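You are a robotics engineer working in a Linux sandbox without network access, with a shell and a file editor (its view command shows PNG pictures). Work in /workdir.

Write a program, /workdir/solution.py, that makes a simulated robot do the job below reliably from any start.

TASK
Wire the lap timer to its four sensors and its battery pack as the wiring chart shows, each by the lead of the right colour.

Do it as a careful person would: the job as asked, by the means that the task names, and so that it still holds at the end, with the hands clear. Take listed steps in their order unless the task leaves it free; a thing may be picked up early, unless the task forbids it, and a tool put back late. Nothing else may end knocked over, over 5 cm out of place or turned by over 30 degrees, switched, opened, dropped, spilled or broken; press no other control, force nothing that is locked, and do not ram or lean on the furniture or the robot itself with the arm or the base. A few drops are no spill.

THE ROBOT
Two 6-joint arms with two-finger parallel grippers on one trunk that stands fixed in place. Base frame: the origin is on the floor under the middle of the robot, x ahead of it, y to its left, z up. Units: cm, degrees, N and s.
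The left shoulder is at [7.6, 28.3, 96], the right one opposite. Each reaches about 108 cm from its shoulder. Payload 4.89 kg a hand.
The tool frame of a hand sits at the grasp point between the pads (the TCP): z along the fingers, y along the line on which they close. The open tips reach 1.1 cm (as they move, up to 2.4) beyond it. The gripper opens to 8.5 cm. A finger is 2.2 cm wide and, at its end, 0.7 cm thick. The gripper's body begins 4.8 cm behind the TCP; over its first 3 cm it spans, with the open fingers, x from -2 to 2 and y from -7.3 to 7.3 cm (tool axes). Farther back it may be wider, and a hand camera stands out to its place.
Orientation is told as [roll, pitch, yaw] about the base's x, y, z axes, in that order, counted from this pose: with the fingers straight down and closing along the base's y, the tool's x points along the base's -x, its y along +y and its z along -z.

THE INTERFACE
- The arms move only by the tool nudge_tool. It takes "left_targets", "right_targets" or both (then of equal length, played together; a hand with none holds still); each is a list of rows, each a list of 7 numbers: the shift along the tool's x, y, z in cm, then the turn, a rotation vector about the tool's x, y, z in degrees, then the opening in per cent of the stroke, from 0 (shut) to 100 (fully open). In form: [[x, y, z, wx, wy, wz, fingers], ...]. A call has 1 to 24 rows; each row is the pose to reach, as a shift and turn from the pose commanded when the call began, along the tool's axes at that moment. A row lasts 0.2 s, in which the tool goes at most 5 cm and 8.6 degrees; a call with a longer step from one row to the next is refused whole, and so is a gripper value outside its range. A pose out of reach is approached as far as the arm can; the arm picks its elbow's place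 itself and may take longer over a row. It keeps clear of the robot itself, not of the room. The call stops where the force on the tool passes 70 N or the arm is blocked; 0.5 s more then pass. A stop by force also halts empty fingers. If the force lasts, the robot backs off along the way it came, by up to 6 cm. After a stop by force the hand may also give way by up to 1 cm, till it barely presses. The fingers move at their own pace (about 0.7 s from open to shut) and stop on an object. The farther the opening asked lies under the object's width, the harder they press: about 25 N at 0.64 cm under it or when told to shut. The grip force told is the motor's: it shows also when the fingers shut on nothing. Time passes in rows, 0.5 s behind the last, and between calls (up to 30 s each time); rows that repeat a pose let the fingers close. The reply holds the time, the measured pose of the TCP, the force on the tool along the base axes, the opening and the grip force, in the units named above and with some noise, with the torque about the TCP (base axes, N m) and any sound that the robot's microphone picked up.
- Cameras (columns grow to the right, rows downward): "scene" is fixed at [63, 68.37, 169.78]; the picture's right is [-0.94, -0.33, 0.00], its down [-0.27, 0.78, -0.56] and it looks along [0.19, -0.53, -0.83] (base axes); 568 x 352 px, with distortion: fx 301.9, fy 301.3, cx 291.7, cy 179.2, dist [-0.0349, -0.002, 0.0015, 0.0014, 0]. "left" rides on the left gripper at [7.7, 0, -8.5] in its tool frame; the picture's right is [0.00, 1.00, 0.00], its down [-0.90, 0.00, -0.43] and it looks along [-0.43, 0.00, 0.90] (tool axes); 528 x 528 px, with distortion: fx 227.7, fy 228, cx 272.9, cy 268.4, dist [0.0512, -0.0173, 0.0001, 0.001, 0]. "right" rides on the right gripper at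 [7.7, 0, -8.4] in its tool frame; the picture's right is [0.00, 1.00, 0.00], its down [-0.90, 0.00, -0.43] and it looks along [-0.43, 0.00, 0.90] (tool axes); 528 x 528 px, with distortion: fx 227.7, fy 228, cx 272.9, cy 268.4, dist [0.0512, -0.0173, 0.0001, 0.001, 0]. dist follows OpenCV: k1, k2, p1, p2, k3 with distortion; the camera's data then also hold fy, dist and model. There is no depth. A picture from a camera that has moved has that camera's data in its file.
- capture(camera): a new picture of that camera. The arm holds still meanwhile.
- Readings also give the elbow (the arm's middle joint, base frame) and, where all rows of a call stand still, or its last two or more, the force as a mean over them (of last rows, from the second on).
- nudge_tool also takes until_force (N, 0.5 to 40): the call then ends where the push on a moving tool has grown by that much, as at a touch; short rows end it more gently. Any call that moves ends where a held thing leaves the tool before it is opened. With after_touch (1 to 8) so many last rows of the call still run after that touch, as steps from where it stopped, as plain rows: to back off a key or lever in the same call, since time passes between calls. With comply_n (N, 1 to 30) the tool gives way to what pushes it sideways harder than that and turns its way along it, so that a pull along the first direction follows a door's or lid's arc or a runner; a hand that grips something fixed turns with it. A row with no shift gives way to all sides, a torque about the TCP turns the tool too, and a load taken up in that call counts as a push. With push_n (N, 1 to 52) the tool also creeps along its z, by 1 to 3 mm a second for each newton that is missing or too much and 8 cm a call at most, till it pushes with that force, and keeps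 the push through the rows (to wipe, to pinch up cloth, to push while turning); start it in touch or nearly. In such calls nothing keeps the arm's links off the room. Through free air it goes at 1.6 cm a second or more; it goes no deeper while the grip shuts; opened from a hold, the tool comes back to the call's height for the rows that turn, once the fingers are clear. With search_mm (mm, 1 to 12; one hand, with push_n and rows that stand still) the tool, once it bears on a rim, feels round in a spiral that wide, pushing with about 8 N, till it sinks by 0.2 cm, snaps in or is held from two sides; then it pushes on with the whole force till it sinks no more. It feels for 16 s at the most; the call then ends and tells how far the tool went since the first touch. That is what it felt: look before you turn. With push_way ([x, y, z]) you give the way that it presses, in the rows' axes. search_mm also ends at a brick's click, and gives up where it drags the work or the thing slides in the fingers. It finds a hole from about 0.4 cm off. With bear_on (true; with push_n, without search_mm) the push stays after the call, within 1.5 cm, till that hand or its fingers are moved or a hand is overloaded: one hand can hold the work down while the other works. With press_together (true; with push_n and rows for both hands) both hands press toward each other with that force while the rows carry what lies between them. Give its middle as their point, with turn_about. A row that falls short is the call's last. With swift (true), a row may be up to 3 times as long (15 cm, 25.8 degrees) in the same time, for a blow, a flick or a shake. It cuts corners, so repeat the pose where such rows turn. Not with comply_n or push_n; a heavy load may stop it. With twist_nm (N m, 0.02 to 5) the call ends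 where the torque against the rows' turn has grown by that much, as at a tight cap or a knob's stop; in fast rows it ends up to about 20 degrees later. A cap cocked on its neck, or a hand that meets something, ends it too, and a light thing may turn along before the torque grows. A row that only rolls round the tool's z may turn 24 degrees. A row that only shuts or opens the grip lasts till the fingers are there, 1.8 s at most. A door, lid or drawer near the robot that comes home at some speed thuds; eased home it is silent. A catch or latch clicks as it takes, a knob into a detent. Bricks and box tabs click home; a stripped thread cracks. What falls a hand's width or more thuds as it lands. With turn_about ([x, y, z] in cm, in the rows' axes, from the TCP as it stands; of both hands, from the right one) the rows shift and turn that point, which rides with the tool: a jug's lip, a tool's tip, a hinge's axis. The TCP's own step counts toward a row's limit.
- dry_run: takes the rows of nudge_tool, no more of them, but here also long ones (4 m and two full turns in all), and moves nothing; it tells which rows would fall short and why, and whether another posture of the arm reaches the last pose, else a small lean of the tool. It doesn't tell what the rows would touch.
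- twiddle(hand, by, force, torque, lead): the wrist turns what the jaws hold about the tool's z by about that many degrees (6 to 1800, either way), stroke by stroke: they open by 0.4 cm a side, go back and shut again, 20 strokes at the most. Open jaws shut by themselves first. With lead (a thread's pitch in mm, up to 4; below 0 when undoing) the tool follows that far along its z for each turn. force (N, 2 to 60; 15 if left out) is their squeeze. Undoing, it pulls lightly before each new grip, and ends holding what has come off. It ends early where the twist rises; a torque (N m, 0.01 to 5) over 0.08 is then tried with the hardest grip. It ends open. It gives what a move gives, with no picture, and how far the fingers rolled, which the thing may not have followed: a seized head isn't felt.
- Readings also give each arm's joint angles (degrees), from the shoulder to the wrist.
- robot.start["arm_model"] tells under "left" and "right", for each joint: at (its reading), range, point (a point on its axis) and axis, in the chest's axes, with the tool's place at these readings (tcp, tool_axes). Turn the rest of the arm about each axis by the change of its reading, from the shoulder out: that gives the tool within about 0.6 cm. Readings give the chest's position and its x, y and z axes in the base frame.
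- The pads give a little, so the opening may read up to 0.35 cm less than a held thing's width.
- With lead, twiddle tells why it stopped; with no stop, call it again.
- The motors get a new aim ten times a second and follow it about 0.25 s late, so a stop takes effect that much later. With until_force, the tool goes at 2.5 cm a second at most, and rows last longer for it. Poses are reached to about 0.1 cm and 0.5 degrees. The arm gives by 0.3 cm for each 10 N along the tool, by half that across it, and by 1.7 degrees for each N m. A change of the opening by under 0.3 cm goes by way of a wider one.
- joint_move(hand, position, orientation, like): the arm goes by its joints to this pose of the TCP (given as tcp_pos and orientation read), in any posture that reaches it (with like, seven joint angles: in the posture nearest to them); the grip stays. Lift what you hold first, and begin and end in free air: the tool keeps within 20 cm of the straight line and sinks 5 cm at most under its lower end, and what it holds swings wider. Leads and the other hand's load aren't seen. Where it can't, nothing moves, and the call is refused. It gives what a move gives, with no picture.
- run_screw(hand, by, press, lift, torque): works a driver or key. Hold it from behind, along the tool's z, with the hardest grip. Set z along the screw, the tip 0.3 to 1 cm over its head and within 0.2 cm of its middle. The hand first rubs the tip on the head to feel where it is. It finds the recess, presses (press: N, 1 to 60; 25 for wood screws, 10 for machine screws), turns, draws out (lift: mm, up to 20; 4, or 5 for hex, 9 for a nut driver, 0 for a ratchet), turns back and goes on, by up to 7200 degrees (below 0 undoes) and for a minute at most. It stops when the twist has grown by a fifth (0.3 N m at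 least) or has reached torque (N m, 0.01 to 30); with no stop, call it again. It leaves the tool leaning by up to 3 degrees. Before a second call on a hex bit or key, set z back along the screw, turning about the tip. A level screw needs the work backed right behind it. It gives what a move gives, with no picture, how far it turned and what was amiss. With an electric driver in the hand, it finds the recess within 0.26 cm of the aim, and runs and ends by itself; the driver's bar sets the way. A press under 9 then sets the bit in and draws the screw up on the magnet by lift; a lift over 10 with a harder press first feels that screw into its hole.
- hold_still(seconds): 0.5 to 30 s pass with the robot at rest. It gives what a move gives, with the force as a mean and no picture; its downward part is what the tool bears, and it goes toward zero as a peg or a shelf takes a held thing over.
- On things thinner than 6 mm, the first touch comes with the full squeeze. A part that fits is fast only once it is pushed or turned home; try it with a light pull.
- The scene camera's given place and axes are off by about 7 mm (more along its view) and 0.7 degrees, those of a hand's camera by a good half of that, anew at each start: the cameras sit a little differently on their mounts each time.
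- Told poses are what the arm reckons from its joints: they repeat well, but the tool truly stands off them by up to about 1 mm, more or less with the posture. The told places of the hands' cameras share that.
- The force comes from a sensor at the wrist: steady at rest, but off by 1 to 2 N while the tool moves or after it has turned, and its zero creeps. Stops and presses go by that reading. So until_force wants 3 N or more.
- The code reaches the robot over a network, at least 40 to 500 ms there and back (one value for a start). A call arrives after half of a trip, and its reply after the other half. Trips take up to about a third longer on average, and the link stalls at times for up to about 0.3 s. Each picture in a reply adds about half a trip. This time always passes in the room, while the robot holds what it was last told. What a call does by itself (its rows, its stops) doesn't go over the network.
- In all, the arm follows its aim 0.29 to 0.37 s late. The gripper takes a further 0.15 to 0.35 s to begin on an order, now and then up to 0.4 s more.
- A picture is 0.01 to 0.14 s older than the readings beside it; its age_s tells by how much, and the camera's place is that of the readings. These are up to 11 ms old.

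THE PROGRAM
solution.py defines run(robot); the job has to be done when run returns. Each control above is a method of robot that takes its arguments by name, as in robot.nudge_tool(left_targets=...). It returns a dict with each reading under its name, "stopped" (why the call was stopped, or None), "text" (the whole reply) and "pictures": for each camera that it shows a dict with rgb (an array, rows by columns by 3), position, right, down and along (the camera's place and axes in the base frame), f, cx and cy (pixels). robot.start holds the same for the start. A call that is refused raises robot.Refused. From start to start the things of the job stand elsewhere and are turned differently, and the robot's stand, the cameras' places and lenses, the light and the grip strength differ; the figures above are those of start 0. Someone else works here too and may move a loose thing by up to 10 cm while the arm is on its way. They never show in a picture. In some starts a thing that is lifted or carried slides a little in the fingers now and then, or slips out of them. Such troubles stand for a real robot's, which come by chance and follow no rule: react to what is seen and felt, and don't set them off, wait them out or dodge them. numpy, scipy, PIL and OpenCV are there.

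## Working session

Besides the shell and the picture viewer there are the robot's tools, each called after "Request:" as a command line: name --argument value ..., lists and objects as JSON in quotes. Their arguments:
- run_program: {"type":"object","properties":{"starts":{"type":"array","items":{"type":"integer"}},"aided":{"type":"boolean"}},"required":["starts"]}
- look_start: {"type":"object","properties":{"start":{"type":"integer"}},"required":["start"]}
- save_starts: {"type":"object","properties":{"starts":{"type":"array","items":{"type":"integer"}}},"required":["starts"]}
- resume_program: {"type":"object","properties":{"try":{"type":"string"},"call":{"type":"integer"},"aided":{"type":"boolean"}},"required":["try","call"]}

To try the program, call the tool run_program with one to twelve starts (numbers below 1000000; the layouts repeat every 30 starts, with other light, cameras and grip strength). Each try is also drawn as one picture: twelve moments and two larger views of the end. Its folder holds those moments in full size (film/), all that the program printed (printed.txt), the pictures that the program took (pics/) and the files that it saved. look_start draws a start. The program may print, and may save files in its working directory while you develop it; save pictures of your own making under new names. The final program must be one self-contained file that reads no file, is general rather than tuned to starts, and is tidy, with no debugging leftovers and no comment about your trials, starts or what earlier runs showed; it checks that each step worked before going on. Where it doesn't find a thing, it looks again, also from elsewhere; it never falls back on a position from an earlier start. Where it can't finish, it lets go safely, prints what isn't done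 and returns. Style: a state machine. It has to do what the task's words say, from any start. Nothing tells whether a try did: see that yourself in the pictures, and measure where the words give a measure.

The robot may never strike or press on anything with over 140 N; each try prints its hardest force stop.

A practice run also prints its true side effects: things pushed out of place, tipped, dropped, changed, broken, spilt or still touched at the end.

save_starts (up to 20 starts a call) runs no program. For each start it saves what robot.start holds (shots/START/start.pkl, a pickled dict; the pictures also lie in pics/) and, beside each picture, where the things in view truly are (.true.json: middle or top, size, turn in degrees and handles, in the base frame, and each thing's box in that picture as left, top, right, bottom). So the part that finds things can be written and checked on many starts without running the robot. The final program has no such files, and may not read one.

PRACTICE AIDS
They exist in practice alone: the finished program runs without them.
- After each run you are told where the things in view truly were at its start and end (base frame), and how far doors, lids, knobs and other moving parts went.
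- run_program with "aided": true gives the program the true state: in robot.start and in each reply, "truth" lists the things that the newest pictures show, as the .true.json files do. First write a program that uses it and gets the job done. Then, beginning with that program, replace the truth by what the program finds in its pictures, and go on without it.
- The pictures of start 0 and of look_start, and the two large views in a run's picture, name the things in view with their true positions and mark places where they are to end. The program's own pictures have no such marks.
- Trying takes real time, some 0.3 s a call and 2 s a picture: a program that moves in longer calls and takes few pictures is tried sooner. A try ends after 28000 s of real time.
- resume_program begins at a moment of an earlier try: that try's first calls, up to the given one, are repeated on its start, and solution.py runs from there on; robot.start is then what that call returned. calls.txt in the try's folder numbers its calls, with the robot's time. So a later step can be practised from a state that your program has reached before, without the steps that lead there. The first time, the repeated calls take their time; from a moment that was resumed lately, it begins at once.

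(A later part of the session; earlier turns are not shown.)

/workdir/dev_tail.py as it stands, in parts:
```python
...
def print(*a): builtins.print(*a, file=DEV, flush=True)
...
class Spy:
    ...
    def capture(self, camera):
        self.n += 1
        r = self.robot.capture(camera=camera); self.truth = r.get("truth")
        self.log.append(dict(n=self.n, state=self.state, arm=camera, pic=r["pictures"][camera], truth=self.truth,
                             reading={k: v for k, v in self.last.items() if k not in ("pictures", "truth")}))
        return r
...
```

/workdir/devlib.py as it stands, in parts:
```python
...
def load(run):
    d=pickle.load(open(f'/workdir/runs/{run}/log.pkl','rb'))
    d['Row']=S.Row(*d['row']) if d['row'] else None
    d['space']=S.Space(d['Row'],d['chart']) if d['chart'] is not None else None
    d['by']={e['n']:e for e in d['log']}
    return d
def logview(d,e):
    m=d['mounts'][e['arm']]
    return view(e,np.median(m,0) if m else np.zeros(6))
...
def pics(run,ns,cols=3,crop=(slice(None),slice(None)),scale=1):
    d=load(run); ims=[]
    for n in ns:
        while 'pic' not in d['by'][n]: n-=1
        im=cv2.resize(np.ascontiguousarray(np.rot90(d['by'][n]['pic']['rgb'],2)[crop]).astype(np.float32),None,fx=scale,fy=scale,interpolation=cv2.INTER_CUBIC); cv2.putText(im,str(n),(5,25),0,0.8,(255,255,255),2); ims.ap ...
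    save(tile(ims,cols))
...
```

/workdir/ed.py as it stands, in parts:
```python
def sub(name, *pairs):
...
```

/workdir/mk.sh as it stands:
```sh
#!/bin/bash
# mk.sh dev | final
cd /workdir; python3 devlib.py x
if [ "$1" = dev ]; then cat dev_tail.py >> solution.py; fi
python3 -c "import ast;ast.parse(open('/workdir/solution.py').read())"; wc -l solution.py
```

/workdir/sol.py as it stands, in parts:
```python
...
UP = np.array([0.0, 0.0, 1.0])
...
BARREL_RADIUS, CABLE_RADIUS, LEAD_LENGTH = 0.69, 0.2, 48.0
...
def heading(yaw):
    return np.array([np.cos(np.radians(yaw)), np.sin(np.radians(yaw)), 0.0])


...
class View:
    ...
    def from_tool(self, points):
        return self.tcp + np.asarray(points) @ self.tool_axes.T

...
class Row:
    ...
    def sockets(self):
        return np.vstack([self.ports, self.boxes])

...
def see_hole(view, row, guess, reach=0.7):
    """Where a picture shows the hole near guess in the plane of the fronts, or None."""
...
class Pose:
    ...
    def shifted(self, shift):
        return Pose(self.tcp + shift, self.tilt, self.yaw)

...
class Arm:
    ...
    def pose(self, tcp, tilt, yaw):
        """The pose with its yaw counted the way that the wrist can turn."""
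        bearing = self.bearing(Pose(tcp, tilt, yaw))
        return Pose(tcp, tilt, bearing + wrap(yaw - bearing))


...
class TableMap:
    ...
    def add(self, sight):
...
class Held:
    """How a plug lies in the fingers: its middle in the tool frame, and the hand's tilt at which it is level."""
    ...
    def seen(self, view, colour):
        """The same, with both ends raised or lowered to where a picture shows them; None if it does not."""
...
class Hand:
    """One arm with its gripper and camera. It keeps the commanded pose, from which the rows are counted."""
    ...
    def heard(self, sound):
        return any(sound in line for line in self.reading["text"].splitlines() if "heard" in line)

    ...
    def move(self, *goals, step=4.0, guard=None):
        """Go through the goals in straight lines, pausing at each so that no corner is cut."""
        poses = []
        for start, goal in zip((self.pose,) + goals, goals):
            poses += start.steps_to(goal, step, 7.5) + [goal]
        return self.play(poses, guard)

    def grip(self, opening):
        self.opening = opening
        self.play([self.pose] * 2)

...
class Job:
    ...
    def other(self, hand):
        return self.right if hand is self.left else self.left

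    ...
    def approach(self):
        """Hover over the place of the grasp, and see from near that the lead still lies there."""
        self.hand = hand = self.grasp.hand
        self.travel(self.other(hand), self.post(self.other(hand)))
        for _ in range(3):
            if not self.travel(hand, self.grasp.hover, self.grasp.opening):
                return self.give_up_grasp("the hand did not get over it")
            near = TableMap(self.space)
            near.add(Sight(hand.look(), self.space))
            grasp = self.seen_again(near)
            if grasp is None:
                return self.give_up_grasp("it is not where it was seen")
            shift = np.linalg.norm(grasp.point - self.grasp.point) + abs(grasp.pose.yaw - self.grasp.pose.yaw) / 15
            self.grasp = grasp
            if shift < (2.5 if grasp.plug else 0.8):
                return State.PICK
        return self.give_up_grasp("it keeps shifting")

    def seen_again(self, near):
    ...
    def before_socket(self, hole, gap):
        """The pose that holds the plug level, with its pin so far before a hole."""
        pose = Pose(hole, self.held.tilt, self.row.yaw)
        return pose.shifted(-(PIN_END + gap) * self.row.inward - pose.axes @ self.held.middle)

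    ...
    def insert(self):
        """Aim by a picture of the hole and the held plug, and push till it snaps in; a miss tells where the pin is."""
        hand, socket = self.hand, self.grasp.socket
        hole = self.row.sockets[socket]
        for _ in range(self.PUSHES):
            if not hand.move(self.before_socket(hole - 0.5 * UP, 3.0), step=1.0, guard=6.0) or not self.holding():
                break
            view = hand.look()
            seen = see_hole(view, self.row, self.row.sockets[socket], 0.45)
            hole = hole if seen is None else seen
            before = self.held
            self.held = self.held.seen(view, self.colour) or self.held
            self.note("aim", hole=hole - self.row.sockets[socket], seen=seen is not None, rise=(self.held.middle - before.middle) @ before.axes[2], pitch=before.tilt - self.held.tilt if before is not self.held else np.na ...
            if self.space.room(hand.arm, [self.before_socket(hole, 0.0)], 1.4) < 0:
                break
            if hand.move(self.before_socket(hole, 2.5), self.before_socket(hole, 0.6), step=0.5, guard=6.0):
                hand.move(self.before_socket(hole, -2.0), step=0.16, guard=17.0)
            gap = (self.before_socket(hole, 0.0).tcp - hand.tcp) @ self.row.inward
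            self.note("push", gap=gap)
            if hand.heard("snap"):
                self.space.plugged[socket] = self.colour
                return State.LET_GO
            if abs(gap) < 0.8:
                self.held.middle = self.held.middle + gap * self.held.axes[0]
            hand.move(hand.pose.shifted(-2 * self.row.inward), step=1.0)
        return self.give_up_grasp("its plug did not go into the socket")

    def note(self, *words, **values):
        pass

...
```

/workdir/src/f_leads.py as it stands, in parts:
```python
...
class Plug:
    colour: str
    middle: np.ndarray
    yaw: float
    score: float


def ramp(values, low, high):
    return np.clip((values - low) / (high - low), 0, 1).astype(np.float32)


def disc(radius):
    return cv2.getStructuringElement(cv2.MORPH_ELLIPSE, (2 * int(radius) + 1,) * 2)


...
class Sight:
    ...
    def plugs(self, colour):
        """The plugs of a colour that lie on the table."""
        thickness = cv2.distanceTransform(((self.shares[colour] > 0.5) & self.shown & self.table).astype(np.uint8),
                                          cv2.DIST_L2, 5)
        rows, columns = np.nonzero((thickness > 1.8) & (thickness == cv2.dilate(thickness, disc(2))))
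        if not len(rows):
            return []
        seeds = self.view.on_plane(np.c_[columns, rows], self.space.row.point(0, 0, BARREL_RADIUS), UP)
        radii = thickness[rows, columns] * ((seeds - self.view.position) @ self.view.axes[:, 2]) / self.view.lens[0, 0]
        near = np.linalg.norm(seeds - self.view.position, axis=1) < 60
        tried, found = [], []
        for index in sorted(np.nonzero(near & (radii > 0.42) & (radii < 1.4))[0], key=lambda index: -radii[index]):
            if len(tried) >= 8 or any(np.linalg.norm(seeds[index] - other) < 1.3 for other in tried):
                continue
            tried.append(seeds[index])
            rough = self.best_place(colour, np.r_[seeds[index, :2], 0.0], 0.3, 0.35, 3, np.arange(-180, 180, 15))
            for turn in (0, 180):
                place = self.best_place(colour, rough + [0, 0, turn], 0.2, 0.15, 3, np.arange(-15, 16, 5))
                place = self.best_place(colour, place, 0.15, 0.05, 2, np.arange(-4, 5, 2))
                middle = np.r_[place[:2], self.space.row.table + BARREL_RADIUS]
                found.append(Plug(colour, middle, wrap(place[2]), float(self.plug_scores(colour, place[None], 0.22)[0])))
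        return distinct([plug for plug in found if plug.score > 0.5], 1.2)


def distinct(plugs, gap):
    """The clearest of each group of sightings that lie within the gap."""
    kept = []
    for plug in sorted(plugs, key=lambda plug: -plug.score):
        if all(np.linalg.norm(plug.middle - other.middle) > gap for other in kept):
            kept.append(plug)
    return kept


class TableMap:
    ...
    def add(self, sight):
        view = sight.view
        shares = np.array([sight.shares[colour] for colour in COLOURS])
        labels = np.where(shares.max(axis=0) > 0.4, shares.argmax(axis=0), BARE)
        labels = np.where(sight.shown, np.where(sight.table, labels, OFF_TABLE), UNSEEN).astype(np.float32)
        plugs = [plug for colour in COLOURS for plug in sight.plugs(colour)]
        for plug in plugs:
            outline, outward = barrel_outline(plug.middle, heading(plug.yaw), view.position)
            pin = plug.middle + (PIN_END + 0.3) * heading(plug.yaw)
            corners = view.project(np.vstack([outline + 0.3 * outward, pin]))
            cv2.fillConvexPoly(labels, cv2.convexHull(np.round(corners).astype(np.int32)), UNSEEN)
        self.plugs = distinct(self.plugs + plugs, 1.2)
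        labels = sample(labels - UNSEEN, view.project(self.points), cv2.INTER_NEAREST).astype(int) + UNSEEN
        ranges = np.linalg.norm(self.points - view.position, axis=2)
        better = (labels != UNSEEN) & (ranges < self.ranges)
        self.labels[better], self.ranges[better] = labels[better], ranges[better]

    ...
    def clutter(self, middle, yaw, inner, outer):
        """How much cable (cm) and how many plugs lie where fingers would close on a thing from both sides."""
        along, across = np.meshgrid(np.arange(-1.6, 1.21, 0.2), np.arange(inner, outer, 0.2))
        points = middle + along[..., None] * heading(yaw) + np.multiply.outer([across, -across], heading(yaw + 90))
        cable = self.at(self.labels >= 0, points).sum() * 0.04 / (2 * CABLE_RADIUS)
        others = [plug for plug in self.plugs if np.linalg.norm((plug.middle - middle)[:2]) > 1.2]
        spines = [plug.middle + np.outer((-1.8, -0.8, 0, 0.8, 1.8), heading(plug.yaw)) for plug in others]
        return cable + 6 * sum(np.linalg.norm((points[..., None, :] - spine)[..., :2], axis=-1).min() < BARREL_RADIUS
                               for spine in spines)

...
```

```bash
cd /workdir && python3 - <<'E'
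from ed import sub
sub('f_leads',
('''    score: float

''','''    score: float

    @property
    def spine(self):
        return self.middle + np.outer((-1.8, -0.9, 0, 0.9, 1.8), heading(self.yaw))

'''),
('''        thickness = cv2.distanceTransform(((self.shares[colour] > 0.5) & self.shown & self.table).astype(np.uint8),
                                          cv2.DIST_L2, 5)
''','''        blobs = cv2.morphologyEx((self.shares[colour] > 0.5).astype(np.uint8), cv2.MORPH_CLOSE, disc(3))
        thickness = cv2.distanceTransform(blobs * (self.shown & self.table), cv2.DIST_L2, 5)
'''),
('''        for index in sorted(np.nonzero(near & (radii > 0.42) & (radii < 1.4))[0], key=lambda index: -radii[index]):
            if len(tried) >= 8 or''','''        fitting = np.nonzero(near & (radii > 0.42) & (radii < 1.4))[0]
        for index in sorted(fitting, key=lambda index: abs(radii[index] - BARREL_RADIUS)):
            if len(tried) >= 12 or'''),
("distinct([plug for plug in found if plug.score > 0.5], 1.2)","distinct([plug for plug in found if plug.score > 0.5])"),
(('def distinct(plugs, gap):','    return kept'),'''def distinct(plugs):
    """The clearest of each group of sightings that overlap."""
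    kept = []
    for plug in sorted(plugs, key=lambda plug: -plug.score):
        if all(np.linalg.norm(plug.spine[:, None] - other.spine, axis=2).min() > 0.8 for other in kept):
            kept.append(plug)
'''),
("distinct(self.plugs + plugs, 1.2)","distinct(self.plugs + plugs)"),
(('        others = [plug for plug in self.plugs if np.linalg.norm((plug.middle','        return cable + 6'),
'''        spines = [plug.spine for plug in self.plugs if np.linalg.norm((plug.middle - middle)[:2]) > 1.2]
'''))
E
cat ed.py; grep -n "def distinct" -A9 src/f_leads.py; grep -n "spines" src/f_leads.py;  python3 t_det.py 015_start{1,2,23,24} 013_start{1,2,14,27} 011_start{5,8}
```

```text
def sub(name, *pairs):
    p=f'/workdir/src/{name}.py'; s=open(p).read()
    for a,b in pairs:
        if isinstance(a,tuple):
            i=s.index(a[0]); j=s.index(a[1],i) if a[1] else len(s); s=s[:i]+b+s[j:]
        else:
            assert a in s,a; s=s.replace(a,b)
    open(p,'w').write(s)
142:def distinct(plugs):
143-    """The clearest of each group of sightings that overlap."""
144-    kept = []
145-    for plug in sorted(plugs, key=lambda plug: -plug.score):
146-        if all(np.linalg.norm(plug.spine[:, None] - other.spine, axis=2).min() > 0.8 for other in kept):
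147-            kept.append(plug)
148-    return kept
149-
150-
151-class TableMap:
196:        spines = [plug.spine for plug in self.plugs if np.linalg.norm((plug.middle - middle)[:2]) > 1.2]
198:                               for spine in spines)
1314 miss 3 false 39 111
[[ -0.26  -0.32 -72.74   0.53  15.73]
 [ -0.16  -0.11  -3.     0.68  17.35]
 [ -0.01  -0.    -1.     0.8   37.61]
 [  0.19   0.19   3.     0.9   48.51]
 [  0.6    0.5   10.     0.94  59.27]]
FALSE 015_start2 56 survey red [83.7, 18.1] 0.5 4.7
FALSE 015_start2 99 survey red [83.7, 18.2] 0.52 4.7
FALSE 015_start2 175 survey red [83.5, 18.2] 0.5 4.8
FALSE 015_start23 191 survey green [67.7, -21.7] 0.51 17.0
FALSE 015_start24 112 approach blue [70.1, -41.0] 0.52 2.0
FALSE 015_start24 235 approach red [65.4, -11.3] 0.54 17.6
FALSE 013_start1 58 choose red [86.2, 34.7] 0.55 1.9
FALSE 013_start1 60 choose white [106.1, 41.9] 0.53 4.1
FALSE 013_start1 82 choose red [86.1, 34.6] 0.55 1.9
FALSE 013_start1 85 approach red [85.4, 32.5] 0.63 1.9
FALSE 013_start1 88 approach red [88.1, 33.6] 0.56 2.0
FALSE 013_start1 88 approach green [90.1, 33.9] 0.5 20.6
FALSE 013_start1 100 choose red [86.1, 34.7] 0.55 1.9
FALSE 013_start1 103 approach red [85.6, 32.5] 0.61 1.8
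FALSE 013_start1 106 approach red [87.8, 34.9] 0.54 2.4
FALSE 013_start1 109 approach red [85.2, 32.1] 0.58 2.2
FALSE 013_start1 119 choose red [86.1, 34.7] 0.55 1.9
FALSE 013_start1 121 choose white [106.0, 41.7] 0.54 4.1
FALSE 013_start1 129 approach red [86.9, 35.8] 0.53 2.8
FALSE 013_start1 143 choose white [106.0, 41.8] 0.58 4.1
FALSE 013_start1 178 approach green [81.6, 27.4] 0.54 1.3
FALSE 013_start1 178 approach white [107.9, 34.5] 0.59 1.4
FALSE 013_start1 187 approach green [84.3, 29.6] 0.56 2.8
FALSE 013_start1 222 survey yellow [79.7, -47.0] 0.59 1.5
FALSE 013_start2 56 survey red [83.7, 18.2] 0.52 4.7
FALSE 013_start2 79 survey red [83.6, 18.2] 0.52 4.8
FALSE 013_start2 100 survey red [83.7, 18.2] 0.52 4.7
FALSE 013_start2 122 survey red [83.8, 18.1] 0.53 4.6
FALSE 013_start2 145 survey red [83.6, 18.2] 0.5 4.7
FALSE 013_start2 168 survey red [83.7, 18.1] 0.52 4.7
FALSE 013_start2 321 survey white [68.1, 14.7] 0.52 15.2
FALSE 013_start2 322 survey white [68.2, 14.6] 0.52 15.0
FALSE 013_start14 303 survey white [65.5, 3.9] 0.53 16.2
FALSE 013_start27 99 approach white [105.2, 42.3] 0.53 4.7
FALSE 013_start27 144 approach yellow [111.2, -32.2] 0.51 1.5
MISS 011_start5 61 survey yellow [83.7, -41.3] 33 True
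MISS 011_start5 61 survey yellow [83.7, -42.8] 33 True
FALSE 011_start5 415 choose red [65.0, -13.9] 0.57 17.1
FALSE 011_start5 418 approach yellow [70.6, -23.1] 0.52 11.6
MISS 011_start8 146 approach red [77.2, 20.3] 19 True
FALSE 011_start8 160 survey blue [74.9, 18.3] 0.58 6.1
FALSE 011_start8 223 survey red [70.2, -8.1] 0.54 12.6
```

```bash
cd /workdir && cat t_held2.py; python3 t_held2.py 015_start2 | cut -c1-200; python3 -c "
from devlib import *
pics('015_start2',[156,161,166,249,254,259,264,291],4,(slice(170,400),slice(150,360)),1.8)"
```

```text
from devlib import *
np.set_printoptions(linewidth=200,precision=2,suppress=True)
E=[]
for run in sys.argv[1:]:
    d=load(run)
    for e in d['log']:
        if 'pic' in e and e['state']=='insert' and e['truth']:
            h=S.Held(*e['held']) if isinstance(e['held'],tuple) else S.Held(e['held'],e['tilt'])
            v=logview(d,e); h=S.Held((d['Row'].sockets[e['socket']]-[5.4,0,0.5]-v.tcp)@v.tool_axes*[1,0,1],-e['reading'][e['arm']+'_orientation'][1]); c=v.from_tool(h.middle)
            T=[t for t in e['truth'] if t['name']==e['colour']+' plug']
            t=min(T,key=lambda t:np.linalg.norm(t['centre']-c))
            g=h.seen(v,e['colour'])
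            if g is None: print(run,e['n'],'None'); continue
            er=(v.from_tool(g.middle)[2]-t['centre'][2],h.tilt-g.tilt-(t['tilt']-90)); E.append(er)
            if abs(er[0])>0.2 or abs(er[1])>3: print(run,e['n'],e['colour'][:3],np.array(t['centre'])-c,t['tilt']-90,'err',np.round(er,2))
print(len(E),np.median(E,0),np.std(E,0))
015_start2 166 yel [ 0.21 -0.06 -0.1 ] 0 err [0.22 0.  ]
015_start2 254 red [ 0.7  -0.02 -0.1 ] 6 err [ 0.37 -4.79]
015_start2 259 red [ 0.7   0.04 -0.3 ] 10 err [ 0.29 -5.48]
015_start2 264 red [ 0.6  -0.02 -0.4 ] 7 err [ 0.37 -4.89]
16 [ 0.05 -0.8 ] [0.15 2.05]
```

View /workdir/tmp/a.png

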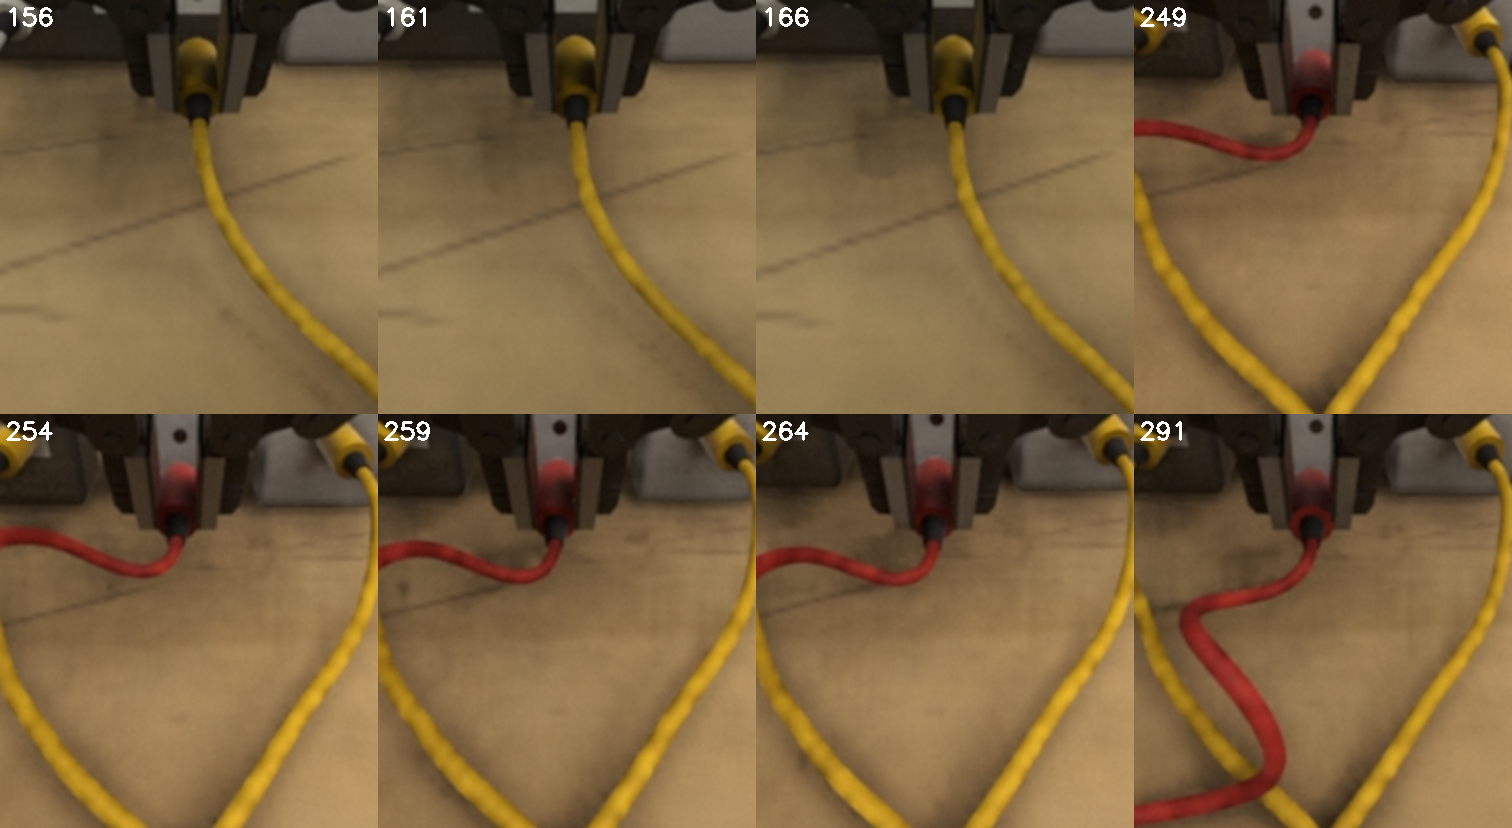

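```bash
cd /workdir && cat > t_x.py <<'E'
from devlib import *
np.set_printoptions(linewidth=200,precision=2,suppress=True)
d=load('015_start2')
for rng,h in (((155,169),'right'),((247,268),'left')):
  for n in range(*rng):
    e=d['by'][n]; r=e['reading']
    if 'pic' in e:
        print(n,'pic',[ (t['centre'],t['yaw'],t['tilt']) for t in e['truth'] if t['name']==e['colour']+' plug'], 'sock',d['Row'].sockets[e['socket']]); continue
    print(n,np.array(r[h+'_tcp_pos']),np.array(r[h+'_orientation']),np.array(r[h+'_ft_force']),r[h+'_width'],(r['stopped'] or '')[:18],[l for l in r['text'].splitlines() if 'heard' in l], len(e['kw'][h+'_targets']))
E
python3 t_x.py; grep -nE "^ +(156|161|166|249|254|259|264) " runs/015_start2/dev.txt
```

```text
155 [ 75.4  -12.73  79.08] [ -0.2 -20.3   0.4] [ 0.5 -1.   0.1] 1.28  [] 5
156 pic [([80.6, -26.0, 77.6], -90.0, 91), ([76.6, -12.7, 77.0], -89.0, 90)] sock [ 81.99 -12.72  77.5 ]
157 [ 77.81 -12.74  79.4 ] [ -0.2 -20.3   0.4] [-0.6  0.1 -0.3] 1.28  [] 8
158 [ 78.57 -12.78  79.56] [ -0.3 -20.1   0.3] [ 1.5 -0.1  2.4] 1.28 stopped in row 11  [] 18
159 [ 76.58 -12.79  79.42] [  0.1 -20.3   0.1] [ 1.  -0.3  0.4] 1.28  [] 3
160 [ 75.55 -12.78  78.91] [  0.1 -20.3   0.1] [-0.7  0.2 -0.7] 1.28  [] 3
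161 pic [([80.6, -26.0, 77.6], -90.0, 91), ([76.7, -12.8, 76.9], -89.0, 93)] sock [ 81.99 -12.72  77.5 ]
162 [ 78.02 -12.77  79.37] [  0.3 -17.5   0.1] [ 0.7 -0.3  0.4] 1.28  [] 8
163 [ 78.58 -12.75  79.34] [  0.  -17.    0.1] [-3.6  0.1 -1.6] 1.28 stopped in row 9 ( [] 18
164 [ 76.64 -12.81  79.4 ] [  0.  -17.3   0.1] [ 0.3 -0.4 -0.6] 1.28  [] 3
165 [ 75.69 -12.85  79.  ] [  0.1 -17.4   0.1] [-0.9  0.9  0.6] 1.28  [] 3
166 pic [([80.6, -26.0, 77.6], -90.0, 91), ([76.8, -12.9, 76.9], -90.0, 90)] sock [ 81.99 -12.72  77.5 ]
167 [ 78.03 -12.79  79.53] [  0.1 -17.4   0.1] [-0.8 -0.5 -0.4] 1.28  [] 8
168 [ 79.52 -12.77  79.68] [  0.  -16.7   0.1] [-0.1 -0.3 -1.7] 1.28 stopped in row 14  ['heard: snap'] 18
247 [ 75.36 -19.47  82.3 ] [ -0.1 -25.1   0.3] [-0.1 -0.2  0.7] 1.41  [] 7
248 [ 75.38 -19.46  78.99] [ -0.1 -25.2   0.3] [0.6 0.1 0.4] 1.41  [] 5
249 pic [([80.6, -2.6, 77.6], -90.0, 91), ([76.7, -19.5, 77.0], -91.0, 90)] sock [ 82.   -19.46  77.5 ]
250 [ 77.63 -19.48  79.33] [  0.  -27.7   0.2] [-0.2 -0.2 -0.5] 1.41  [] 8
251 [ 79.   -19.51  79.34] [ -0.2 -27.7   0.3] [ 6.1 -3.1  0.2] 1.28 stopped in row 13  [] 18
252 [ 76.86 -19.46  79.31] [  0.4 -27.6  -0.1] [ 0.1 -0.1 -0.3] 1.32  [] 3
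253 [ 75.9  -19.49  78.94] [  0.3 -27.6  -0.1] [ 0.   0.5 -0.5] 1.32  [] 3
254 pic [([80.6, -2.6, 77.6], -90.0, 91), ([77.3, -19.5, 76.9], -89.0, 96)] sock [ 82.   -19.46  77.5 ]
255 [ 78.24 -19.51  79.21] [  0.1 -26.9   0. ] [-0.5 -0.2 -0.1] 1.32  [] 8
256 [ 78.82 -19.53  79.24] [  0.3 -26.2   0. ] [-0.1 -0.4 -0.6] 1.28 stopped in row 9 ( [] 18
257 [ 76.78 -19.5   79.15] [  0.1 -26.7   0.1] [ 0.5 -0.2  0.1] 1.28  [] 3
258 [ 75.86 -19.44  78.65] [ -0.1 -27.2   0.2] [ 0.1  0.2 -0.3] 1.28  [] 3
259 pic [([80.6, -2.6, 77.6], -90.0, 91), ([77.3, -19.4, 76.7], -86.0, 100)] sock [ 82.   -19.46  77.5 ]
260 [ 78.34 -19.5   79.25] [ -0.2 -23.6   0.3] [-0.5 -0.6  0.2] 1.28  [] 8
261 [ 79.08 -19.52  79.36] [ -0.1 -23.2   0.3] [ 2.5 -1.6  0.1] 1.28 stopped in row 9 ( [] 18
262 [ 76.96 -19.44  79.21] [  0.2 -23.4   0. ] [ 0.5 -0.1 -0.8] 1.28  [] 3
263 [ 75.94 -19.49  78.66] [  0.2 -23.4   0. ] [ 0.  -0.1  0.3] 1.28  [] 3
264 pic [([80.6, -2.6, 77.6], -90.0, 91), ([77.2, -19.5, 76.6], -87.0, 97)] sock [ 82.   -19.46  77.5 ]
265 [ 78.42 -19.42  79.16] [  0.1 -22.3   0. ] [-0.2  0.  -0.8] 1.28  [] 8
266 [ 78.5  -19.53  79.16] [  0.4 -21.5  -0.4] [-1.4  0.4  0.4] 1.32 stopped in row 7 ( [] 18
267 [ 76.52 -19.45  79.14] [ -0.3 -21.8  -0.2] [ 0.3  0.  -0.1] 1.28  [] 3
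29:    156 aim {'hole': [0.0, -0.06, 0.03], 'seen': 1.0, 'rise': 0.16, 'pitch': 0.0}
31:    161 aim {'hole': [0.0, -0.06, 0.03], 'seen': 1.0, 'rise': 0.07, 'pitch': 2.71}
33:    166 aim {'hole': [0.0, -0.06, 0.06], 'seen': 1.0, 'rise': -0.03, 'pitch': 0.3}
45:    249 aim {'hole': [0.0, -0.06, 0.06], 'seen': 1.0, 'rise': 0.15, 'pitch': -2.71}
47:    254 aim {'hole': [0.0, -0.03, 0.06], 'seen': 1.0, 'rise': 0.28, 'pitch': 0.9}
49:    259 aim {'hole': [0.0, -0.06, 0.06], 'seen': 1.0, 'rise': -0.06, 'pitch': 3.91}
51:    264 aim {'hole': [0.0, -0.03, 0.06], 'seen': 1.0, 'rise': 0.11, 'pitch': 1.21}
```

```bash
cd /workdir && cat > t_held3.py <<'E'
from devlib import *
np.set_printoptions(linewidth=200,precision=2,suppress=True)
E=[]
for run in sys.argv[1:]:
    d=load(run); last=-99; R=[]
    for e in d['log']:
        if 'pic' in e and e['state']=='insert' and e['truth']:
            first=e['n']-last>7; last=e['n']
            if not first: continue
            v=logview(d,e); sock=d['Row'].sockets[e['socket']]
            h=S.Held((sock-[5.4,0,0.5]-v.tcp)@v.tool_axes*[1,0,1],-e['reading'][e['arm']+'_orientation'][1]); c=v.from_tool(h.middle)
            t=min([t for t in e['truth'] if t['name']==e['colour']+' plug'],key=lambda t:np.linalg.norm(t['centre']-c))
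            g=h.seen(v,e['colour']); hole=S.see_hole(v,d['Row'],sock,0.45)
            if g is None: print(run,e['n'],'None'); continue
            tr=np.array(t['centre'])-c; tp=t['tilt']-90
            R.append((tr[0],tr[2],tp,v.from_tool(g.middle)[2]-c[2],h.tilt-g.tilt,sock[2]-77.57,(np.nan if hole is None else hole[2])-77.57))
            if abs(tr[2])>0.25 or abs(tp)>3 or abs(tr[0])>0.4: print(run,e['n'],e['colour'],np.array(R[-1]))
    print(run,np.nanmedian(R,0)); E+=R
E=np.array(E); print(len(E),'along rise pitch | est rise, est pitch | row z err, seen z err'); print(np.nanmean(E,0),np.nanstd(E,0))
k=2.4*np.pi/180
true=E[:,1]+k*E[:,2]; est=E[:,3]+k*E[:,4]
print(np.corrcoef(E[:,:5].T))
for w in (0,0.3,0.5,0.7,1):
    for nm,hz in (('row',E[:,5]),('seen',E[:,6])):
        er=true-w*est+hz; print(w,nm,np.nanmean(er).round(3),np.nanstd(er).round(3),np.nanpercentile(er,[2,98]))
E
python3 t_held3.py 015_start{1,2,23,24} 013_start{1,2,14,27}
```

```text
015_start1 [-0.06  0.03  0.    0.03 -0.45  0.    0.05]
015_start2 [-0.02 -0.    0.    0.01 -0.6  -0.07 -0.01]
015_start23 238 blue [-0.24  0.02 -5.   -0.08 -3.31  0.01  0.01]
015_start23 [ 0.04  0.02  0.    0.06 -1.66  0.01  0.01]
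015_start24 69 red [-0.05 -0.09  4.   -0.1   2.41  0.02  0.02]
015_start24 198 green [-0.13  0.01  7.   -0.16  6.61  0.02  0.02]
015_start24 [-0.   -0.04  0.   -0.06  0.    0.02  0.  ]
013_start1 238 yellow [ -0.3    0.24 -10.     0.14  -7.19  -0.01  -0.07]
013_start1 [-0.03  0.09  0.    0.09 -0.75 -0.01 -0.01]
013_start2 [-0.04  0.01  0.   -0.02  0.   -0.08 -0.05]
013_start14 297 green [ 0.18 -0.11  7.   -0.08  3.31  0.04  0.01]
013_start14 [ 0.03 -0.01  0.5  -0.03 -0.3   0.04  0.01]
013_start27 88 green [-0.54  0.23 13.   -0.05 13.11 -0.1  -0.1 ]
013_start27 155 blue [ 0.13  0.04  6.   -0.    5.72 -0.1  -0.13]
013_start27 [ 0.04  0.04  0.5  -0.01  0.15 -0.1  -0.09]
78 along rise pitch | est rise, est pitch | row z err, seen z err
[ 0.01  0.02  0.4   0.02 -0.22 -0.02 -0.02] [0.14 0.09 2.42 0.1  2.31 0.05 0.05]
[[ 1.   -0.28 -0.08  0.29 -0.29]
 [-0.28  1.   -0.06  0.63  0.02]
 [-0.08 -0.06  1.   -0.22  0.88]
 [ 0.29  0.63 -0.22  1.   -0.18]
 [-0.29  0.02  0.88 -0.18  1.  ]]
0 row 0.015 0.129 [-0.17  0.3 ]
0 seen 0.021 0.133 [-0.2   0.31]
0.3 row 0.011 0.105 [-0.14  0.24]
0.3 seen 0.017 0.109 [-0.17  0.26]
0.5 row 0.008 0.095 [-0.12  0.23]
0.5 seen 0.014 0.097 [-0.15  0.23]
0.7 row 0.005 0.091 [-0.15  0.21]
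0.7 seen 0.012 0.092 [-0.14  0.2 ]
1 row 0.002 0.098 [-0.18  0.19]
1 seen 0.008 0.097 [-0.21  0.18]
```

```bash
cd /workdir && cat exp_head.py; sed -n 250,254p runs/015_start2/calls.txt | cut -c1-200; head -3 runs/015_start2/calls.txt | cut -c1-200
```

```text
import subprocess,sys
src=''.join(open(f'/workdir/src/{n}.py').read()+'\n\n' for n in ('a_head','b_calib','b_hand','e_space','g_arms'))
open('/workdir/solution.py','w').write(src.replace('robot.start["arm_model"][name]["point"][0]','[6.0, 42.0 if name == "left" else -42.0, 0.0]')+open(sys.argv[1]).read())
250 772.1 s nudge_tool
251 775.3 s nudge_tool
252 776.6 s nudge_tool
253 777.9 s nudge_tool
254 778.1 s capture
1 2.5 s nudge_tool
2 4.6 s nudge_tool
3 6.3 s nudge_tool
```

```bash
cd /workdir && cat > tmp/exp1.py <<'E'
def run(robot):
    np.set_printoptions(precision=2, suppress=True)
    h = Hand(robot, "left"); h.opening = 0.0
    def say(t): print(t, h.tcp, np.array(h.reading["left_ft_force"]), np.array(h.reading["left_ft_torque"]), h.width, (h.reading["stopped"] or "")[:20], [l for l in h.reading["text"].splitlines() if "heard" in l])
    say("start")
    h.move(h.pose.shifted(np.array([1.5, 0, 0])), step=0.16, guard=22.0); say("push22")
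    if not h.heard("snap"):
        h.move(h.pose.shifted(np.array([1.5, 0, 0])), step=0.16, guard=30.0); say("push30")
    h.grip(2.2); say("open")
    h.move(h.pose.shifted(10 * UP), step=1.5); say("up")
    robot.capture(camera="left")
E
python3 exp_head.py tmp/exp1.py
```

```text
(no output)
```

Request:
resume_program --try "runs/015_start2" --call 251

```text
start 2: the program ran to its end; ended at 782 s after 4 calls; force stops 0; side effects: none; picture: runs/016_start2/film.png
truly, at the start (base frame, cm): blue lead middle [74.9, -57.6, 74.3]; blue plug middle [86.7, -50.2, 74.7], turned -70.0 degrees; blue plug middle [88.7, -55.6, 74.7], turned -70.0 degrees; red lead middle [77.5, 18.8, 74.3]; red plug middle [87.8, 20.4, 74.7], turned -53.0 degrees; red plug middle [91.3, 15.7, 74.7], turned -53.0 degrees; white lead middle [78.5, 44.9, 74.3]; white plug middle [92.5, 45.7, 74.7], turned -99.0 degrees; white plug middle [91.6, 40.0, 74.7], turned -99.0 degrees; green lead middle [94.5, 21.7, 74.3]; green plug middle [105.9, 22.0, 74.7], turned -70.0 degrees; green plug middle [107.9, 16.6, 74.7], turned -70.0 degrees; yellow lead middle [87.3, -41.4, 74.3]; yellow plug middle [101.3, -40.7, 74.7], turned -99.0 degrees; yellow plug middle [100.3, -46.4, 74.7], turned -99.0 degrees
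truly, at the end (base frame, cm): blue lead middle [68.5, 6.8, 75.3]; blue plug middle [80.6, 0.8, 77.6], turned -90.0 degrees; red lead middle [70.9, -6.9, 77.5]; red plug middle [80.6, -2.6, 77.6], turned -90.0 degrees; red plug middle [80.5, -19.5, 77.4], turned -87.0 degrees; white lead middle [68.3, 0.5, 75.4]; white plug middle [80.6, -6.0, 77.6], turned -90.0 degrees; green plug middle [108.0, 16.6, 74.7], turned -71.0 degrees; yellow lead middle [68.5, -19.7, 75.5]; yellow plug middle [80.6, -26.0, 77.6], turned -90.0 degrees; yellow plug middle [80.6, -12.8, 77.6], turned -90.0 degrees; wiring chart middle [105.4, -11.3, 92.3], turned -73.0 degrees
start [ 78.99 -19.49  79.32] [ 6.1 -3.1  0.2] [-0.03 -0.06 -0.07] 1.28 stopped in row 13 (l []
push22 [ 79.18 -19.56  79.36] [-0.6  0.4 -0.1] [-0.06  0.11  0.  ] 1.32 stopped in row 9 (le ['heard: snap']
open [ 79.19 -19.52  79.29] [0.3 0.4 0. ] [-0.04  0.06 -0.01] 2.21  []
up [ 79.1  -19.49  89.31] [ 0.6  0.2 -0.3] [-0.03  0.05 -0.03] 2.21  []
```

```bash
cd /workdir && cat > t_moved.py <<'E'
from devlib import *
for run in sys.argv[1:]:
    d=load(run); last={}; handled=set()
    for e in d['log']:
        if 'pic' not in e or not e.get('truth'): continue
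        if e['state']=='approach': handled.add(e['colour'])
        for t in e['truth']:
            nm=t['name']
            if nm.endswith('plug'): continue
            c=np.array(t.get('centre',t.get('top',[0,0,0])))
            if nm in last and np.linalg.norm(c-last[nm][1])>1.5 and nm.split()[0] not in handled:
                print(run,nm,last[nm][0],last[nm][1],'->',e['n'],c,'during',e['colour'])
            last[nm]=(e['n'],c)
E
python3 t_moved.py 015_start{1,2,23,24} 013_start{1,2,14,27} 011_start{1,5,8,14} | cut -c1-150
```

```text
015_start1 blue lead 126 [ 91.2 -45.8  74.4] -> 139 [ 87.  -47.   74.6] during yellow
013_start1 blue lead 205 [ 91.2 -45.8  74.4] -> 216 [ 85.3 -46.6  74.6] during yellow
011_start1 yellow lead 22 [ 93.5 -48.6  74.3] -> 32 [ 80.7 -37.4  74.6] during blue
011_start1 yellow lead 44 [ 80.7 -37.4  74.6] -> 58 [ 75.3 -37.   74.5] during blue
011_start1 yellow lead 64 [ 75.3 -37.   74.5] -> 74 [ 77.8 -20.5  74.7] during blue
011_start8 red lead 86 [75.8 21.7 74.3] -> 101 [78.1 23.5 74.3] during blue
```

```bash
cd /workdir && python3 - <<'E'
from ed import sub
sub('i_job',
('''            shift = np.linalg.norm(grasp.point - self.grasp.point) + abs(grasp.pose.yaw - self.grasp.pose.yaw) / 15
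            self.grasp = grasp
''','''            shift = np.linalg.norm(grasp.point - self.grasp.point)
            if shift > 4:
                self.failures.append(self.grasp)
            shift += abs(grasp.pose.yaw - self.grasp.pose.yaw) / 15
            self.grasp = grasp
'''),
(('''            if hand.move(self.before_socket(hole, 2.5), self.before_socket(hole, 0.6)''','''            if hand.heard("snap"):'''),
'''            gap = self.push_in(hole)
            self.note("push", gap=gap)
'''),
('''    def note(self, *words''','''    def push_in(self, hole):
        """Push the pin at a hole, and once more if it sticks half-way in; how far it ends before the hole."""
        hand, touching = self.hand, self.before_socket(hole, 0.0)
        if hand.move(self.before_socket(hole, 2.5), self.before_socket(hole, 0.6), step=0.5, guard=6.0):
            hand.move(self.before_socket(hole, -2.0), step=0.16, guard=17.0)
            if not hand.heard("snap") and (hand.tcp - touching.tcp) @ self.row.inward > 0.45:
                hand.move(hand.pose.shifted(1.5 * self.row.inward), step=0.16, guard=22.0)
        return (touching.tcp - hand.tcp) @ self.row.inward

    def note(self, *words'''))
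E
./mk.sh dev
```

```text
1560 solution.py
```

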